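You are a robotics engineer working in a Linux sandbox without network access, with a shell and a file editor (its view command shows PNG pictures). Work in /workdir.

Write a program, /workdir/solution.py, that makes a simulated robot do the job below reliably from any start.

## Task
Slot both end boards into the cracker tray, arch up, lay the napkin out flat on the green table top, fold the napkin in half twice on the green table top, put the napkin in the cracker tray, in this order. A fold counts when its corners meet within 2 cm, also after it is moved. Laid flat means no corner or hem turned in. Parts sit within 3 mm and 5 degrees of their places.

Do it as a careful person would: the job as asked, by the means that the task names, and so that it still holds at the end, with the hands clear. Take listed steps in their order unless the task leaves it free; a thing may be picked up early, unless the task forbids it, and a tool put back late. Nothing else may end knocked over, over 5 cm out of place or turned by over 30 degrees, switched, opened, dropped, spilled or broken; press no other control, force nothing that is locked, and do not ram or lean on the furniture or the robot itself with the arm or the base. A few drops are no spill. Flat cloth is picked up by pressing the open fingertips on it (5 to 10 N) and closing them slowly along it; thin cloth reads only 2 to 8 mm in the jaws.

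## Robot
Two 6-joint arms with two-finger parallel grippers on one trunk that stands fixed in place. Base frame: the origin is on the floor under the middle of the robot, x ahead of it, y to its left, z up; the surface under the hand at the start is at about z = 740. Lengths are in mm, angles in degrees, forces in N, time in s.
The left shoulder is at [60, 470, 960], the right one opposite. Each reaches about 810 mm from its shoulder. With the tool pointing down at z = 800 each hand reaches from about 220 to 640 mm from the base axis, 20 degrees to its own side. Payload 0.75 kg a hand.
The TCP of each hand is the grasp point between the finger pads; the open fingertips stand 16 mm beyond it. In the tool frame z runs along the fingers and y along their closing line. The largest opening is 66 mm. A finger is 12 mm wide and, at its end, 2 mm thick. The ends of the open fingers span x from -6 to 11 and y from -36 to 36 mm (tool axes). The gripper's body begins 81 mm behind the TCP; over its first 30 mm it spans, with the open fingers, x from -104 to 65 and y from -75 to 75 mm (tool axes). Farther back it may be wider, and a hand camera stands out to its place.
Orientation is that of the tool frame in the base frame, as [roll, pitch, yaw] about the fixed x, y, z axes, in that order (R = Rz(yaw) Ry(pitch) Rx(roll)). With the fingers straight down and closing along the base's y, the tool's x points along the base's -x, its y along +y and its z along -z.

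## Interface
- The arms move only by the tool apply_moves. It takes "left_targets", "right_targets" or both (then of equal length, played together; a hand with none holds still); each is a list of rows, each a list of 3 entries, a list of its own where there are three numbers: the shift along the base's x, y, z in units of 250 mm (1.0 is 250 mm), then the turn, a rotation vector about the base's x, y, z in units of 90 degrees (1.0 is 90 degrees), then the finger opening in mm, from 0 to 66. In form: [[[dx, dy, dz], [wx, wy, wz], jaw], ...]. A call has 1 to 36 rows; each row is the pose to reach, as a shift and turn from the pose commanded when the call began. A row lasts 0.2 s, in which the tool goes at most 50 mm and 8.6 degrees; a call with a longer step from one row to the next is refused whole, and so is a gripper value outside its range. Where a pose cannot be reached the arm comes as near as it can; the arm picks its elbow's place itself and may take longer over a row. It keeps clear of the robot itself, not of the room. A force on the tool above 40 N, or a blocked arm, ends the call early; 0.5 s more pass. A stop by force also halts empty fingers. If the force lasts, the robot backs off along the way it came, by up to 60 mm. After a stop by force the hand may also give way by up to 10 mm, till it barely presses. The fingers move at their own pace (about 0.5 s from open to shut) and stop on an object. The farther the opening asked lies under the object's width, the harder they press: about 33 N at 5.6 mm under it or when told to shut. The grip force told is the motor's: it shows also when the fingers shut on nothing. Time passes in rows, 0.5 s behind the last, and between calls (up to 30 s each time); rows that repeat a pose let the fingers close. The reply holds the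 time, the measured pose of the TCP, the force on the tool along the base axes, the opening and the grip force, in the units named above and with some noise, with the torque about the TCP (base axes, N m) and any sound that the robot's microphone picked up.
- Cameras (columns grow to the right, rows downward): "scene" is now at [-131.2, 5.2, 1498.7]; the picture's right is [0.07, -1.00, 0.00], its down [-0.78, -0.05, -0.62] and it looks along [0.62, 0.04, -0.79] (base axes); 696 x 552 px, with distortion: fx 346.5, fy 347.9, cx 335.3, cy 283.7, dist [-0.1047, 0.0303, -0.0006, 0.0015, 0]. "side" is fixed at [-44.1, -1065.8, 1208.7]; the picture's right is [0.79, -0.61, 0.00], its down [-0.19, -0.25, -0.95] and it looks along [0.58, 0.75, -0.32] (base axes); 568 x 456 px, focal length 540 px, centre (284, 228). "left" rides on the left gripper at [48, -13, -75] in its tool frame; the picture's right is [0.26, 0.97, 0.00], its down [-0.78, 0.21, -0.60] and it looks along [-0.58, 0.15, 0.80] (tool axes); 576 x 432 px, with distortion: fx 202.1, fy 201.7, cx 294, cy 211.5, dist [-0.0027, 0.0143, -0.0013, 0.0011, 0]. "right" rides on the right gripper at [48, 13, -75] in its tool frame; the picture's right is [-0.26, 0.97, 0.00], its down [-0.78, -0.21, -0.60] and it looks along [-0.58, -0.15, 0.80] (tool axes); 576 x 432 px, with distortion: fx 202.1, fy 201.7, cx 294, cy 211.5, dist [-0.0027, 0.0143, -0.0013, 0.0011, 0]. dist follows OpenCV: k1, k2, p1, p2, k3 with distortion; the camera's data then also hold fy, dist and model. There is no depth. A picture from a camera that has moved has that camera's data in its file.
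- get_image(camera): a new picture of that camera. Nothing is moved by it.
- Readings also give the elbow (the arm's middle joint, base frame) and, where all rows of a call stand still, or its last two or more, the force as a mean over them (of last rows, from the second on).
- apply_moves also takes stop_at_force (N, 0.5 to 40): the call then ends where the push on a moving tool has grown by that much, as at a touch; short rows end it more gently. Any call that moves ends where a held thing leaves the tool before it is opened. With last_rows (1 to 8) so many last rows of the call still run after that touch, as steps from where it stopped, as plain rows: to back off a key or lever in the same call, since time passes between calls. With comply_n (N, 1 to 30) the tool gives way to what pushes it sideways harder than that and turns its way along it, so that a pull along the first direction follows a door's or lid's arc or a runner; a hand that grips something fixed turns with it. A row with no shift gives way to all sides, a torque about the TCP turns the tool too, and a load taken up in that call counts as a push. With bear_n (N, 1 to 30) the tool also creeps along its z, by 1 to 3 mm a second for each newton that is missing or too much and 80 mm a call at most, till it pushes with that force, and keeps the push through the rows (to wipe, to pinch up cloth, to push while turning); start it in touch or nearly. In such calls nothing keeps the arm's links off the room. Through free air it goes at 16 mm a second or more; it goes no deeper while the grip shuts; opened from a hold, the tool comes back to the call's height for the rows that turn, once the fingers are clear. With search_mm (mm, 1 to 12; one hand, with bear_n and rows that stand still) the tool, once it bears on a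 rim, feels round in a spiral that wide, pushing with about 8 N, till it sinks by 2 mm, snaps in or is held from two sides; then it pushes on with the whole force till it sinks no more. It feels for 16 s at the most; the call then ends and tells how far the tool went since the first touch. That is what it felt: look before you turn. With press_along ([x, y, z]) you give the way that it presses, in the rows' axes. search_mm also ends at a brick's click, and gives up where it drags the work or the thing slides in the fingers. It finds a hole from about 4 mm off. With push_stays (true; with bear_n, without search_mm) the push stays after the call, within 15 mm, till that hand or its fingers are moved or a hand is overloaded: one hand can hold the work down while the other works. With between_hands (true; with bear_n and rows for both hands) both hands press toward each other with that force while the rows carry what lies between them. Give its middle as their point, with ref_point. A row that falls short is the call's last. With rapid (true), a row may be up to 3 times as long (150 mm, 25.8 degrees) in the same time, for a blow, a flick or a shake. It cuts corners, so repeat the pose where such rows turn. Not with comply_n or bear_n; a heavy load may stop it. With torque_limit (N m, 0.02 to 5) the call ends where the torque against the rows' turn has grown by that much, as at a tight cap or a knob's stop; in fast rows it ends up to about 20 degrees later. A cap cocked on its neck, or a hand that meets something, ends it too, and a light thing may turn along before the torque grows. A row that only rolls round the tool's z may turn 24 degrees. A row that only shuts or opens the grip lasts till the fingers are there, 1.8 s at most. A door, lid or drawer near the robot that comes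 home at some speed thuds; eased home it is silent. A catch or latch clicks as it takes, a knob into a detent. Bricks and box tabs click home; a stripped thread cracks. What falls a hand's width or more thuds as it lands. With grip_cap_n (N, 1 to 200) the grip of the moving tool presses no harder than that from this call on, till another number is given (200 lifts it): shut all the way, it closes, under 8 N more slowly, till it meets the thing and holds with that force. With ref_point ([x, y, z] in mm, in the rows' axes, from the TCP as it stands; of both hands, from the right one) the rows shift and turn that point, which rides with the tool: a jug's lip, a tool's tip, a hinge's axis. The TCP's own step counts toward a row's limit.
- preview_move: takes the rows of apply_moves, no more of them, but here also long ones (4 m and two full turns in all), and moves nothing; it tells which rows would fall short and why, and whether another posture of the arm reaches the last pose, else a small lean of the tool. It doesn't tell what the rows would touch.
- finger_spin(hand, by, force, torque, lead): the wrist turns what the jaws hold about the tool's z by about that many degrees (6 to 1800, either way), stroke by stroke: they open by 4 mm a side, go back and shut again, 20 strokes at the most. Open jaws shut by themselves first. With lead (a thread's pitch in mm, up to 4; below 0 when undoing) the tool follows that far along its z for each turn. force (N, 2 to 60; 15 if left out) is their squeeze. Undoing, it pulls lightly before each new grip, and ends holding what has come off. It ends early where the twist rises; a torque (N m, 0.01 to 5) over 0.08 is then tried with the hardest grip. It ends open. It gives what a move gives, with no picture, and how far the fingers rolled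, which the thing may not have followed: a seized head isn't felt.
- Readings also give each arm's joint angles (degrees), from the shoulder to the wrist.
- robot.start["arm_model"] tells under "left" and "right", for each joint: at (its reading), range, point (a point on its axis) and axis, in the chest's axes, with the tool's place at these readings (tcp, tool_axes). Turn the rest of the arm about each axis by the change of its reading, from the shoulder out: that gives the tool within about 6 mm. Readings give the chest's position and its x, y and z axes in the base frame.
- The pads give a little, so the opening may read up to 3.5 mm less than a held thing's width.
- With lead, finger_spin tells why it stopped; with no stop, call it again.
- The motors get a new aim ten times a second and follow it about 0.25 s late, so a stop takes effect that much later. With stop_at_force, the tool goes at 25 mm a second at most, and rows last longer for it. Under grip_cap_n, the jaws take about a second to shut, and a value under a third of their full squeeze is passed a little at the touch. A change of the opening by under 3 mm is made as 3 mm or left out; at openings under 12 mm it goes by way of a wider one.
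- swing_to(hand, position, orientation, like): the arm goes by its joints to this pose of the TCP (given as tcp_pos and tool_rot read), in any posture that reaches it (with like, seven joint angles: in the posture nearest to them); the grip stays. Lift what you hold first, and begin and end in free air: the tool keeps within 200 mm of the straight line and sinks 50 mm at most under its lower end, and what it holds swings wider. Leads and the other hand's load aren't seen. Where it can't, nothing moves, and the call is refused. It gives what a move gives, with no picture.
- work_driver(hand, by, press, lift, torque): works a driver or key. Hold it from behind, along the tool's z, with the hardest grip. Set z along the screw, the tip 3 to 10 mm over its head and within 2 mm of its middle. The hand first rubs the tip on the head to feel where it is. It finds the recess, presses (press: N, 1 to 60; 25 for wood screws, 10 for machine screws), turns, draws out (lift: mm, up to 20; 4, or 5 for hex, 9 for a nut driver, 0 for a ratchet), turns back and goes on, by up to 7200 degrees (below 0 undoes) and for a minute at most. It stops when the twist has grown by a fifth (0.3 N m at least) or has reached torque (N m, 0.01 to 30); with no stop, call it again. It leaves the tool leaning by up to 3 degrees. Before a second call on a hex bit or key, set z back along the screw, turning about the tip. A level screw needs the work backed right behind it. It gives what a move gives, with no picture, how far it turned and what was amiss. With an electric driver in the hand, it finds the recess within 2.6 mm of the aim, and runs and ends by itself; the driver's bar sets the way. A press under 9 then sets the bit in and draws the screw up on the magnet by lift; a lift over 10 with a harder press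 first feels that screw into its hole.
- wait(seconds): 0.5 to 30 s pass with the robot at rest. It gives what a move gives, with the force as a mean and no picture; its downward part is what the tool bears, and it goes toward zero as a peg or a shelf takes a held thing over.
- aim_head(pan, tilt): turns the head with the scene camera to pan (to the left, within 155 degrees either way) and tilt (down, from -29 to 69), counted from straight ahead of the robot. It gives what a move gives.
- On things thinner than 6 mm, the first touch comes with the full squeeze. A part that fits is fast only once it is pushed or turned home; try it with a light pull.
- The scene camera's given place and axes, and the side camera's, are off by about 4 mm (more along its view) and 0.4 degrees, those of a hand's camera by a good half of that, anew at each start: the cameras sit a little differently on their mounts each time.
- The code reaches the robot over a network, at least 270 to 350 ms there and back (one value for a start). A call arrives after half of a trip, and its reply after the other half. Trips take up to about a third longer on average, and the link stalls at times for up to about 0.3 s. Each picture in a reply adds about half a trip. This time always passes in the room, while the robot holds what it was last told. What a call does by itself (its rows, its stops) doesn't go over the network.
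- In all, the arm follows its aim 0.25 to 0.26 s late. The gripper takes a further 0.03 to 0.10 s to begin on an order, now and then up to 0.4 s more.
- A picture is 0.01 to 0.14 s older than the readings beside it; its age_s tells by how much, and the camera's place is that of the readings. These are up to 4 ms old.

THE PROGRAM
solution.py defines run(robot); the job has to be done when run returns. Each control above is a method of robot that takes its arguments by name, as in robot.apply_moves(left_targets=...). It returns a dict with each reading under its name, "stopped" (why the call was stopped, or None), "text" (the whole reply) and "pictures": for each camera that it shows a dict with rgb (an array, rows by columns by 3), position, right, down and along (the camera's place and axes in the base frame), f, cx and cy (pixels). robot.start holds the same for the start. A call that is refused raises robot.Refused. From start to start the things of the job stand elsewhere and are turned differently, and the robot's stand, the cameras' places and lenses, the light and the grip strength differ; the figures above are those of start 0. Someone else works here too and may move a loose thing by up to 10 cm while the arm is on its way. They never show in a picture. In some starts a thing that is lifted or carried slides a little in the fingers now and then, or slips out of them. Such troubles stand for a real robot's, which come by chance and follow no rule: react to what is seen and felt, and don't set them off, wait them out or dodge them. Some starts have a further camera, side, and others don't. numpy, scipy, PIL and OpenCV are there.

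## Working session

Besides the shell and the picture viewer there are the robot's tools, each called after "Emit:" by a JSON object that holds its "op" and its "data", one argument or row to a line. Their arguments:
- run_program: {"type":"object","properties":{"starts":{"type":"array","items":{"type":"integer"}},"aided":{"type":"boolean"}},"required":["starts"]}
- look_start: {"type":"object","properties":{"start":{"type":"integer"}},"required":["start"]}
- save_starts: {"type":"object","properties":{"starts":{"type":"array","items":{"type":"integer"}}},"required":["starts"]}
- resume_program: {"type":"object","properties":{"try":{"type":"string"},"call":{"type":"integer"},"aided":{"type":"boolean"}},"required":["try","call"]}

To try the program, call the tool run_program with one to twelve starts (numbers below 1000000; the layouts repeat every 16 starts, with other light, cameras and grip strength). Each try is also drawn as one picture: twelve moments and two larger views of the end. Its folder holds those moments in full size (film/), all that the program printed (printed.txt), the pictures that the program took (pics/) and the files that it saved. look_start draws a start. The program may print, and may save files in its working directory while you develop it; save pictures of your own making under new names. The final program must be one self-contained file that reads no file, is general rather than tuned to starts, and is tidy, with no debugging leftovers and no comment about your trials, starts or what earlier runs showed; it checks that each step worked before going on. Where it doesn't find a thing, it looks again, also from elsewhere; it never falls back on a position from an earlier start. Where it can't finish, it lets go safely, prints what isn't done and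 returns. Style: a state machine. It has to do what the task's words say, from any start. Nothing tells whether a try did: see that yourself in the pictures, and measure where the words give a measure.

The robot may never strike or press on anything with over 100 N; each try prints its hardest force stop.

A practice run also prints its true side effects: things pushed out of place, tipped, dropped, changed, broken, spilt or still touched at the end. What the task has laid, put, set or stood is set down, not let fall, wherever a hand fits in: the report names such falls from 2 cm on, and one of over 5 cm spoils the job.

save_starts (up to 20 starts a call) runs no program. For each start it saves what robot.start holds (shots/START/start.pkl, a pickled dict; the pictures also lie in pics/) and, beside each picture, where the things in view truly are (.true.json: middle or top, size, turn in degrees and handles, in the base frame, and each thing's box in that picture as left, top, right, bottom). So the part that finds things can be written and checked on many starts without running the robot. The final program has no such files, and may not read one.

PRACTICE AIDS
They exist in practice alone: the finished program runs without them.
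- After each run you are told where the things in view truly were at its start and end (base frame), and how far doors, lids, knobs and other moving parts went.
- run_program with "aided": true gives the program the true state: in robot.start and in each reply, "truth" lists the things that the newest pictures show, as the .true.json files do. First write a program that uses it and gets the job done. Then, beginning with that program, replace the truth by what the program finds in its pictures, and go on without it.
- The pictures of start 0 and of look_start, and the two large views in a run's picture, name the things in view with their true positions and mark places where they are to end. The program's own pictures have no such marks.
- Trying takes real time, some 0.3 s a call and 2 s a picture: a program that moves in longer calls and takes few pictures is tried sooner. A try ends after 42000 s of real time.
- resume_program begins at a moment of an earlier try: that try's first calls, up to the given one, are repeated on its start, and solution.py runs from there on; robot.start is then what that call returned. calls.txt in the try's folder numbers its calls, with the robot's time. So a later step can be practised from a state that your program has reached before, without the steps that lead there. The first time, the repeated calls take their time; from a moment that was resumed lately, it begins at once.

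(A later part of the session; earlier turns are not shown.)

View /workdir/v/a.png

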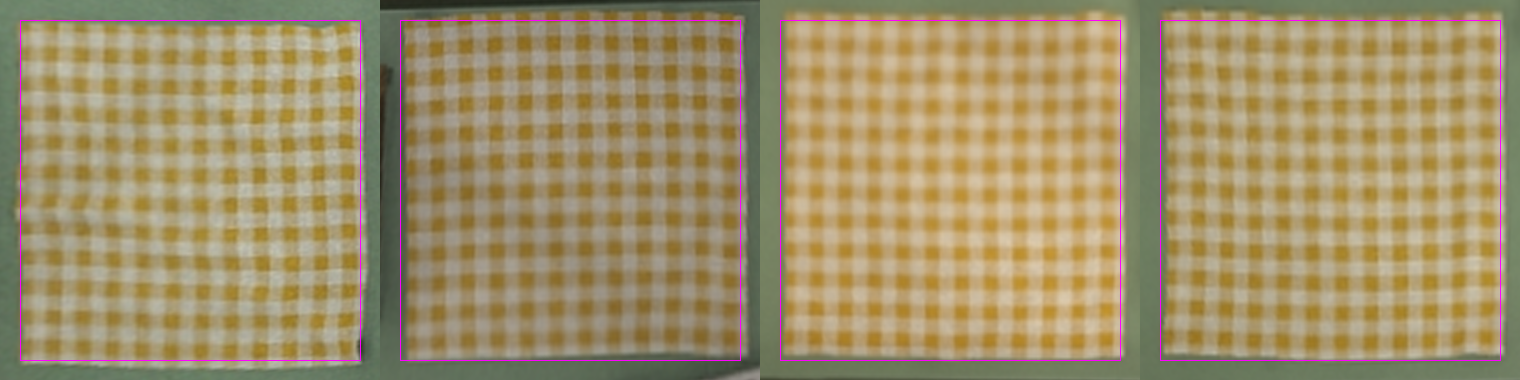

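```bash
cd /workdir; ls; wc -l src/*; cat build.sh
```

```text
build.sh
dev
pics
runs
shots
solution.py
src
src_024
src_065
src_066
src_067
src_070
src_071
src_ctx12
src_ctx17
src_ctx18
src_ctx19a
src_ctx20a
src_ctx23
src_ctx25
start0
v
   123 src/a_geom.py
   289 src/b_fit.py
   273 src/c_robot.py
   241 src/d_survey.py
   224 src/e_reach.py
   351 src/f_boards.py
   200 src/g_cloth.py
   451 src/h_plans.py
   232 src/i_hands.py
   501 src/j_job.py
  2885 total
#!/bin/bash
# build.sh            -> final program;  build.sh dev/x.py ... -> with harness and experiment
cd /workdir
if [ $# -eq 0 ]; then cat src/[a-z]_*.py > solution.py; else cat src/[a-z]_*.py dev/harness.py "$@" > solution.py; fi
python3 -m py_compile solution.py && rm -rf __pycache__; wc -l solution.py
  071 result (CLEAN, unaided; 90 min): OK 80(11) 84(10) 85(18.5) 88(17) 90(15) 91(16) 93(13); FAIL 83 (27, unseen), 86 (35, unseen), 89 (91: corner folded back unseen), 81 (layout 1 never flat), 95 (board slipped out, lies on table). = 7/12
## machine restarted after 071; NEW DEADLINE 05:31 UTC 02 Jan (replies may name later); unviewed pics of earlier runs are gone
PLAN (17:30): (B) fold study batch: stepwise swing logs + right-hand pictures, re-swing while K2 is still held, forced nudges; (A) fallen-board recovery; (C) layout 1/7; 86 = tidy accepted seen 23 (slant .65 too small); 83 = top layers short along a hem (no outline evidence)
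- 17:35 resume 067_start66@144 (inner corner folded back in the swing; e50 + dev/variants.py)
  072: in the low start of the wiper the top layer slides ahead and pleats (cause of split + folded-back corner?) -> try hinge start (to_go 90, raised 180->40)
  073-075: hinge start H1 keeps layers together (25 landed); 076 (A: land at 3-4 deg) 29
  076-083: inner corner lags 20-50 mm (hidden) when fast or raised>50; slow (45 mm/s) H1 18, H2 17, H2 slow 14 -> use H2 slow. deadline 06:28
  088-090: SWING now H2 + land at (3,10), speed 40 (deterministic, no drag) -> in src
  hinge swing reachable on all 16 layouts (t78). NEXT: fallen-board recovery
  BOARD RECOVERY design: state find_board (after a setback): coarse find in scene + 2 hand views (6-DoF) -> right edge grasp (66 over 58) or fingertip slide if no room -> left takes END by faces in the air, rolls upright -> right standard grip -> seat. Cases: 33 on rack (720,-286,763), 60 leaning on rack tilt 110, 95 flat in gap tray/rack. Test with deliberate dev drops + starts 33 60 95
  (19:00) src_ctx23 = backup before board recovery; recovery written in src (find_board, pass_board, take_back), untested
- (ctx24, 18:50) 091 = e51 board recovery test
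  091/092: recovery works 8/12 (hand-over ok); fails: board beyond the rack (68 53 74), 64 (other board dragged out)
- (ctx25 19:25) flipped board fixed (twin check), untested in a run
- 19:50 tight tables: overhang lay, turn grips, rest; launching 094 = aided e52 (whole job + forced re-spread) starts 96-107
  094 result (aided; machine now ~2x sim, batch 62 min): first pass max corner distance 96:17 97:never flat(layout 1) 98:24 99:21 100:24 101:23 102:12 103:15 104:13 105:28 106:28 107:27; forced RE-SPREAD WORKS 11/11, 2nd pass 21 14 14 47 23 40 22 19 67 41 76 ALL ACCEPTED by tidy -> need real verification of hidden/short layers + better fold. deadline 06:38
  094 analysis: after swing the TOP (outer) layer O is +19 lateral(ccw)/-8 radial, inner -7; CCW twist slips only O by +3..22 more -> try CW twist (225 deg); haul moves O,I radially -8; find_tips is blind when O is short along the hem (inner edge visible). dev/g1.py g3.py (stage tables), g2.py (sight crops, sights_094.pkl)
```

```bash
cd /workdir; cat src/j_job.py
```

```text
# ---------------------------------------------------------------- the job

STEPS = ("slot both end boards into the tray", "lay the napkin out flat", "fold the napkin twice", "put the napkin in the tray")
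GAZES = ((0.0, 52.0), (-12.0, 55.0), (12.0, 49.0))
ASIDE = (0.0, 220.0, 0.0)

# Seconds after which laying the napkin out is given up.
PATIENCE = 3800.0

# The share of the fingertips' turn that the cloth under them follows.
TWIST_YIELD = 0.75

# Per state: how often it may be entered, and the state that follows a setback in it.
STATES = {
    "orient": (4, "orient"), "fetch_board": (8, "count_boards"), "seat_board": (10, "count_boards"),
    "find_board": (12, "count_boards"), "pass_board": (5, "count_boards"), "take_back": (6, "count_boards"),
    "count_boards": (24, "count_boards"), "spread": (80, "set_down"), "drag": (14, "set_down"), "peel": (8, "set_down"),
    "hang": (22, "set_down"), "turn": (24, "set_down"), "shove": (24, "set_down"), "draw_back": (24, "set_down"),
    "smooth": (12, "set_down"), "fold": (8, "set_down"), "check_fold": (40, "set_down"), "aim": (14, "set_down"),
    "gather": (10, "set_down"), "stow": (10, "set_down"), "inspect": (10, "inspect"), "tidy": (8, "inspect"),
    "retrieve": (6, "set_down"), "set_down": (24, "set_down"), "give_up": (2, "give_up")}


class Job:
    """The state machine: each state is a method that returns the name of the next."""

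    def __init__(self, robot):
        self.rig = Rig(robot)
        self.arms = self.left, self.right = self.rig.left, self.rig.right
        self.deadline = time.monotonic() + PATIENCE
        self.joiner, self.hands = Joiner(self.rig, self.right, self.left), Hands(self.rig)
        self.steps_done, self.visits, self.setbacks, self.gaze = 0, dict.fromkeys(STATES, 0), dict.fromkeys(STATES, 0), 0
        self.tray, self.seated, self.rack, self.racked, self.rack_moved = None, [], None, [-1, 1], pose()
        self.table, self.cloth, self.home, self.goal = None, None, None, None
        self.leading, self.moves, self.open_corner, self.aims, self.haul = np.zeros(3), [], None, 0, None

    def run(self):
        state = "orient"
        while state != "done":
            state = self.step(state)
        print("Not done: " + "; ".join(STEPS[self.steps_done:]) if self.steps_done < len(STEPS) else "The job is done.")

    def step(self, state):
        limit, recovery = STATES[state]
        self.visits[state] += 1
        if self.visits[state] > limit:
            return "done" if state == "give_up" else "give_up"
        try:
            print(state.replace("_", " "), end="; ")
            return getattr(self, state)()
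        except (Setback, ArithmeticError, LookupError, RuntimeError, TypeError, ValueError, cv2.error) as setback:
            print(f"setback: {setback!r}")
            self.setbacks[state] += 1
            return recovery

    # ------------------------------------------------------------ looking

    @property
    def tray_pose(self):
        return self.tray[0].frame.world

    @property
    def rest(self):
        return resting_place(self.table, self.arms, self.home)

    def search(self, find, name):
        """What find makes of a scene picture; as long as that is None, the head looks from another direction."""
        for _ in GAZES:
            found = find(self.rig.look())
            if found is not None:
                return found
            self.gaze = (self.gaze + 1) % len(GAZES)
            self.rig.call("aim_head", pan=GAZES[self.gaze][0], tilt=GAZES[self.gaze][1])
        raise Setback(f"{name} is not to be seen")

    def track_tray(self, shot):
        """Brings the tray's place up to date; returns the picture if that shows it."""
        if self.tray is not None:
            tray = tray_bodies(self.tray_pose, self.seated)
            if best_fit([shot], [tray], outline=(5, 3), edge=(2, 1.5))[1] > 0.55:
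                self.tray = tray
                return shot
        T = find_tray(shot, self.seated)
        if T is None:
            return None
        self.tray = tray_bodies(T, self.seated)
        return shot

    def view_napkin(self):
        """Looks at the table with the hands out of the way; the cloth is None if the napkin is all in the tray."""
        def find(shot):
            table = self.track_tray(shot) and Table(shot, self.tray_pose)
            return table if table and (table.cloth is not None or table.stowed is not None or table.draped) else None

        self.rig.park(*self.arms)
        self.table = self.search(find, "the napkin")
        self.cloth = None if self.table.cloth is None else Cloth(self.table)
        self.home = free_middle(self.table)
        return self.table, self.cloth

    def orient(self):
        """Finds the tray, and calibrates both arms and all cameras on it."""
        rig, left, right = self.rig, self.left, self.right
        rig.park(left, right)
        rig.call("aim_head", pan=GAZES[self.gaze][0], tilt=GAZES[self.gaze][1])
        self.search(self.track_tray, "the tray")
        tray = self.tray_pose
        middle, views = tray[:3, 3] + UP * 20, []
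        for group in ([(right, middle + [-80, -40, 350], 180, 8), (left, [380, 330, 1000], 90, 52)],
                      [(right, middle + [-60, 230, 260], 90, 48)],
                      [(right, middle + [40, -120, 280], 90, 0), (left, [450, 150, 1000], 45, 50)],
                      [(right, middle + [-100, -200, 300], 230, 45), (left, [330, 20, 1000], 100, 45)]):
            rig.travel({arm: arm.nearest(viewing_pose(middle, np.array(eye), yaw, slant)) for arm, eye, yaw, slant in group})
            for arm, *_ in group:
                shot = rig.look(arm, 15, 5)
                mount = measure_mount(shot, arm)
                if fit([shot], [Body(TRAY, Frame(tray))], outline=(40, 30, 20, 10, 5)).min() > 0.5:
                    views.append((arm, arm.q.copy(), shot, mount))
        rig.park(left, right)
        self.tray = tray_bodies(calibrate(rig, rig.look(), views, tray), ())
        return "fetch_board"

    # ------------------------------------------------------------ the boards

    def fetch_board(self):
        """Takes the nearest board out of the rack."""
        def find(shot):
            rack = self.track_tray(shot) and find_rack(shot, self.racked, self.tray)
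            return rack and (rack, Table(shot, self.tray_pose))

        self.rig.park(self.right)
        (rack, nearest, *rest), table = self.search(find, "the rack")
        self.rack = rack.frame.world
        plan = plan_fetch(self.right, nearest.frame.world, rest, self.tray, self.slot)
        rack, nearest, *rest = bodies = rack_bodies(self.rack, self.racked)
        self.joiner.take([nearest, rack] + rest, self.tray, plan)
        move, T = plan_pull(self.right, bodies, self.joiner.grip, self.tray, table, self.rack_moved)
        self.rack, self.racked, self.rack_moved = rack.frame.world @ move, self.racked[1:], self.rack_moved @ move
        if not np.allclose(move, pose()):
            self.joiner.pull(T)
        self.joiner.lift()
        return "seat_board"

    @property
    def slot(self):
        """The free slot farthest from the rack."""
        rack = self.tray_pose if self.rack is None else self.rack
        return max({-1, 1} - set(self.seated), key=lambda side: apart(self.tray_pose @ slot_pose(side), rack)[0])

    def find_board(self):
        """Looks for a board that is neither in the rack nor in a slot, and picks it up or slides it to where it can."""
        def find(shot):
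            guesses = self.track_tray(shot) and spot_board(shot, self.tray + rack, joiner.last_place, radius)
            return (guesses, Table(shot, self.tray_pose)) if guesses else None

        arm, joiner, radius = self.right, self.joiner, 210 + 70 * self.setbacks["find_board"]
        rack = [] if self.rack is None else rack_bodies(self.rack, self.racked)
        self.rig.park(*self.arms)
        guesses, table = self.search(find, "the fallen board")
        board = joiner.locate(guesses, rack, self.tray)
        plan = board[2, 2] > 0.7 and plan_fetch(arm, board, rack[1:], self.tray, self.slot)
        if plan:
            joiner.take([loose_board(board, 0.2)], rack + self.tray, plan)
            joiner.lift()
            return "seat_board"
        T = plan_picking(arm, board, rack + self.tray, 1.0)
        if T is None:
            self.hands.draw({arm: plan_slide(arm, board, rack + self.tray, table)})
            return "find_board"
        joiner.close_on([loose_board(board, 0.2)], rack + self.tray, inverse(board) @ T, WIDE_GAP, face_of(board)[:3, 2], by_edges)
        joiner.lift()
        return "pass_board"

    def pass_board(self):
        """Passes the fallen board to the left hand."""
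        self.joiner.pass_on()
        return "take_back"

    def take_back(self):
        """Has the left hand turn the board upright, and takes it from there by its arch."""
        held = self.joiner.turn_upright()
        board = self.joiner.locate([shifted(held, (0, 0, height)) for height in (0, -15, 15)], [], [])
        self.joiner.take([loose_board(board, 0.2)], [], plan_fetch(
            self.right, board, [], self.tray, self.slot, lambda T: hands_apart([T, self.left.pose], BOARD_JAW)))
        self.joiner.withdraw_helper()
        self.search(self.track_tray, "the tray")
        return "seat_board"

    def seat_board(self):
        """Slots the board in the hand into the tray."""
        slot = self.slot
        ways = ways_to_seat(self.right, self.right.pose, self.joiner.grip, self.tray, slot, -2.0)
        if not ways:
            raise Setback("the slot is out of reach")
        tray = self.joiner.seat(self.tray, ways[0][1], self.seated)
        self.seated.append(slot)
        self.tray = tray_bodies(tray[0].frame.world, self.seated)
        return self.after_boards()

    def count_boards(self):
        """After a setback: goes on with a board that is still in the fingers, or else looks which slots are filled."""
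        if self.joiner.helping is not None:
            if by_faces(self.left):
                return "take_back"
            self.joiner.withdraw_helper()
        if self.joiner.holds():
            self.joiner.lift()
            self.search(self.track_tray, "the tray")
            return "seat_board" if by_faces(self.right) else "pass_board"
        self.joiner.back_off()
        self.rig.park(self.right)
        self.seated = seated_boards(self.search(self.track_tray, "the tray"), self.tray_pose)
        self.tray = tray_bodies(self.tray_pose, self.seated)
        if self.setbacks["fetch_board"] > 3:
            self.racked = []
        return self.after_boards()

    def after_boards(self):
        if len(self.seated) < 2:
            return "find_board" if len(self.seated) + len(self.racked) < 2 else "fetch_board"
        self.steps_done = 1
        return "spread"

    # ------------------------------------------------------------ laying the napkin flat

    def spread(self):
        """Looks at the napkin and decides how to get it flat."""
        table, cloth = self.view_napkin()
        self.steps_done, self.goal = 1, self.home
        if time.monotonic() > self.deadline:
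            return "give_up"
        if cloth is None or (table.stowed is not None or table.draped) and cloth.share < 0.3:
            return "retrieve"
        lenience = min(1 + 0.04 * max(len(self.moves) - 8, 0), 1.4)
        front = cloth.outline[:, 0].min()
        if front > table.near + 4 or cloth.nearly_open and front > self.rest[:, 0].min() - 14:
            if cloth.flaws(cloth.ears if self.just("smooth") else ()) < (1 if cloth.ears else lenience):
                self.steps_done = 2
                return "fold"
            if self.just("shove") and cloth.flaws(cloth.ears) < lenience:
                return "smooth"
        if self.just("turn") and cloth.share > 0.74:
            return "shove"
        if cloth.nearly_open and sum(move in ("turn", "shove") for move in self.moves[-8:]) < 8:
            if cloth.worst_hem(self.leading) == NEAR_HEM:
                if not self.just("shove", "shove"):
                    return "shove"
            elif self.just("shove") or "turn" not in self.moves[-3:]:
                return "turn"
        if not cloth.nearly_open and self.moves[-4:].count("hang") >= 3 and "drag" not in self.moves[-4:]:
            self.goal = self.home + ASIDE
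        if np.linalg.norm(cloth.middle - self.goal) > 130:
            return "drag"
        return "peel" if cloth.share < 0.35 and any(map(self.just, ("fold", "hang", "stow"))) else "hang"

    def just(self, *moves):
        """Whether these were the last things done to the napkin."""
        return tuple(self.moves[-len(moves):]) == moves

    def note(self, move):
        self.moves.append(move)
        self.open_corner = None

    def drag(self):
        """Slides the napkin over the table by its foremost part, which also loosens a heap."""
        strokes = plan_drag(self.table, self.cloth, self.arms, self.goal)
        if strokes is None:
            raise Setback("the napkin is out of reach")
        self.note("drag")
        self.hands.draw(strokes)
        self.leading = np.zeros(3)
        return "spread"

    def peel(self):
        """Opens a folded or tightly heaped napkin by carrying its uppermost corner over the rest."""
        plan = plan_peel(self.table, self.cloth, self.left, heading(-90) if self.open_corner is None else self.open_corner)
        if plan is None:
            return "hang"
        self.note("peel")
        self.hands.take(plan[0])
        self.hands.follow(plan[1], speed=130)
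        self.hands.release([self.left])
        self.leading = np.zeros(3)
        return "spread"

    def hang(self):
        """Lifts the napkin by the ends of its most hem-like edge, stretches it and lays it out."""
        margin = CORNER_INSET + 5 * self.setbacks["hang"] % 15
        edges = self.cloth.edges(self.leading)
        plan = plan_hang(self.table, edges, self.cloth, self.arms, self.home, margin)
        if edges and edges[0][0] < 4 and (plan is None or plan[0] > edges[0][0] + 3.5) and not self.just("swivel"):
            strokes = plan_swivel(self.table, self.cloth, self.arms, self.home, *edges[0][1:])
            if strokes:
                self.note("swivel")
                self.hands.draw(strokes)
                self.leading = np.zeros(3)
                return "spread"
        if plan is None:
            self.goal = self.home + ASIDE
            return "drag"
        _, poses, way = plan
        self.note("hang")
        self.hands.take(poses)
        paths = plan_lift(self.table, self.pair(), self.home)
        if paths is None:
            raise Setback("the napkin cannot be lifted")
        self.hands.follow(paths, speed=130, hold=2)
        self.hands.stretch(self.left, self.right)
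        lay, paths = plan_opening(self.table, self.pair(), self.home, way)
        self.hands.lay_out(paths, lay)
        self.leading = lay.travel
        return "draw_back" if lay.over_edge else "spread"

    def pair(self):
        return Pair({arm: arm.pose for arm in self.arms})

    def turn(self):
        """Gives the napkin a quarter turn on the table, to bring its worst hem toward the robot."""
        self.note("turn")
        rest = self.rest
        for way in {RIGHT_HEM: [-1], FAR_HEM: [-1, 1], LEFT_HEM: [1]}[self.cloth.worst_hem(self.leading)]:
            spin = 90 * way + wrap(bearing(rest[1] - rest[0]) - bearing(self.cloth.normals[FAR_HEM]))
            strokes = plan_turn(self.table, self.cloth, self.arms, rest.mean(axis=0), spin)
            if strokes:
                self.hands.draw(strokes)
                self.leading = rot_z(90 * way) @ self.leading
                return "spread"
        return "hang"

    def shove(self):
        """Pushes the napkin over the table's near edge, where a hem that is turned in drops open."""
        self.note("shove")
        strokes = plan_shove(self.table, self.cloth, self.arms, self.rest)
        if strokes is None:
            return "hang"
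        self.hands.draw(strokes)
        return "draw_back"

    def draw_back(self):
        """Draws the napkin back onto the table by its far corners, which pulls it smooth."""
        table, cloth = self.view_napkin()
        strokes = cloth and plan_draw_back(table, cloth, self.arms, self.rest)
        if not strokes:
            return "spread" if cloth is None else "drag"
        self.hands.draw(strokes)
        return "spread"

    def smooth(self):
        """Strokes corner tips that stand up outward and presses them flat."""
        self.note("smooth")
        for k in self.cloth.ears:
            stroke = plan_smoothing(self.table, self.arms, self.cloth.corners[k], unit(self.cloth.corners[k] - self.cloth.middle))
            if stroke:
                self.hands.smooth(*stroke)
                self.rig.park(stroke[0])
        return "spread"

    # ------------------------------------------------------------ folding and stowing

    def fold(self):
        """Lifts the napkin by its middle line and lays it down doubled; then swings one end of the crease onto the other."""
        left, right = self.arms
        plan = plan_fold(self.table, self.arms, self.cloth.corners, self.tray_pose)
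        if plan is None or self.setbacks["fold"] % 3 == 2:
            self.setbacks["fold"] += plan is not None
            return "hang" if self.just("shove", "shove") else "shove"
        poses, lay, paths = plan
        self.note("fold")
        self.hands.take(poses)
        self.hands.lay_fold(paths)
        other_end = right.tip
        self.hands.release([right], 14 * lay.travel)
        self.rig.park(right)
        swing = swing_path(self.table, left, left.pose, other_end, lay.travel)
        if swing is None:
            raise Setback("the second fold is out of reach")
        self.hands.follow(swing, speed=40)
        self.hands.release([left], 14 * lay.travel)
        self.open_corner, self.aims = -unit(lay.travel + lay.across), 0
        return "check_fold"

    def check_fold(self):
        """Looks whether the napkin is a neat quarter, and whether its closed corner points to the tray."""
        _, cloth = self.view_napkin()
        if cloth is None or not cloth.folded:
            print("The napkin does not lie neatly folded; laying it out again.")
            return "spread"
        corner, outward = cloth.corner_toward(-self.open_corner)
        self.open_corner = -outward
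        if self.aims < 3 and (Haul(self.tray_pose, cloth.middle).direction @ outward < math.cos(math.radians(22))
                              or tray_distance(self.tray_pose, corner) < 22):
            return "aim"
        return "stow" if self.steps_done == 3 else "gather"

    def aim(self):
        """Turns the folded napkin so that its closed corner points to the tray."""
        self.aims += 1
        plan = plan_twist(self.table, self.arms, self.cloth, -self.open_corner, self.tray_pose)
        if plan is None:
            raise Setback("the folded napkin is out of reach")
        self.hands.twist(*plan)
        self.open_corner = rot_z(TWIST_YIELD * wrap(tool_yaw(plan[2]) - tool_yaw(plan[1]))) @ self.open_corner
        return "check_fold"

    def gather(self):
        """Looks at the napkin's four corners from close by and brings them together."""
        corner, outward = self.cloth.corner_toward(self.open_corner)
        poses = plan_straddle(self.table, self.right, self.left, corner, outward)
        if poses is None:
            return "aim" if self.aims < 3 else "spread"
        if not self.hands.gather(poses, self.right, self.left, corner, outward):
            print("The napkin's corners do not meet; laying it out again.")
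            return "spread"
        self.steps_done = 3
        return "check_fold"

    def stow(self):
        """Takes the folded napkin by its closed corner and draws it over the rim into the tray."""
        arm, middle = self.right, self.cloth.middle
        corner, outward = self.cloth.corner_toward(-self.open_corner)
        poses = plan_straddle(self.table, self.left, arm, corner, outward, lambda T: Haul(self.tray_pose, middle).path(arm, T))
        if poses is None:
            return "aim" if self.aims < 3 else "spread"
        self.hands.bite(poses, self.left, arm, corner, outward)
        self.track_tray(self.rig.look())
        self.haul = Haul(self.tray_pose, middle)
        path = self.haul.path(arm, arm.pose)
        if path is None:
            raise Setback("the tray is out of reach with the napkin")
        self.note("stow")
        self.hands.follow({arm: path}, speed=90)
        self.hands.release([arm], gap=PINCH_GAP)
        return "inspect"

    def inspect(self):
        """Looks whether the napkin lies in the tray."""
        table, cloth = self.view_napkin()
        if table.stowed is None or table.draped or cloth is not None and cloth.share > 0.03:
            print("The napkin is not all in the tray; laying it out again.")
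            return "spread"
        return "tidy"

    def tidy(self):
        """Looks from close by whether the corners still meet in the tray, and nudges them together if not."""
        arm, (corner, outward) = self.right, self.haul.tail
        above = arm.nearest(tip_pose(corner - outward * 14 + UP * (BOARD_HEIGHT + 12), bearing(outward)))
        self.rig.travel({arm: above}, jaw=WIDE_GAP, height=860)
        corner, spread = self.hands.tips(arm, corner, outward)
        for gap in TIDY_GAPS:
            outward = unit(corner - self.haul.end)
            plan = spread > TIDY_SPREAD and plan_tidy(self.table, arm, corner, outward, spread)
            if not plan:
                break
            self.hands.tidy(arm, *plan, outward, gap)
            self.rig.travel({arm: above}, jaw=WIDE_GAP, height=820)
            corner, spread = self.hands.tips(arm, corner, outward)
        self.rig.park(arm)
        if spread > TIDY_SPREAD + 3.5:
            print("The napkin's corners have come apart; laying it out again.")
            return "spread"
        self.steps_done = 4
        return "done"

    # ------------------------------------------------------------ recovery

    def retrieve(self):
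        """Pinches the napkin where it lies in the tray, to lay it back on the table."""
        depth = depth_in(self.table.stowed & self.table.chart.polygon(apply(self.tray_pose, box([-70, 70], [-70, 70], [0]))))
        point = self.table.chart.place(np.unravel_index(depth.argmax(), depth.shape))
        stances = [stance for along in (0, 45, 90, 135)
                   for stance in self.table.stances(self.right, point, along + 20 * self.visits["retrieve"], level=TRAY_FLOOR)]
        if not stances:
            raise Setback("the napkin is out of reach in the tray")
        self.hands.take({self.right: min(stances, key=lambda stance: stance[0])[1]})
        return "set_down"

    def set_down(self):
        """Lays what the hands still hold of the napkin on the free table, and frees them."""
        holding = [arm for arm in self.arms if holds_cloth(arm)]
        if holding and (max(arm.tip[2] for arm in holding) > TABLE_Z + 70 or tray_distance(self.tray_pose, holding[0].tip) < 1):
            self.open_corner = None
            self.hands.rise([arm for arm in self.arms if arm not in holding and arm.tip[2] < TABLE_Z + 30])
            self.rig.park(*(arm for arm in self.arms if arm not in holding))
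            self.rig.move(plan_setting_down(self.table, holding, self.home), speed=110)
        self.hands.release([arm for arm in self.arms if arm in holding or arm.tip[2] < TABLE_Z + 30], gap=DRAW_GAP)
        return "spread" if self.open_corner is None else "check_fold"

    def give_up(self):
        """Puts down what the hands hold and takes them clear."""
        if self.joiner.holds() or self.joiner.helping is not None:
            self.joiner.put_down(self.tray)
        elif self.table is not None:
            self.set_down()
        self.rig.park(*self.arms)
        return "done"


def run(robot):
    Job(robot).run()
```

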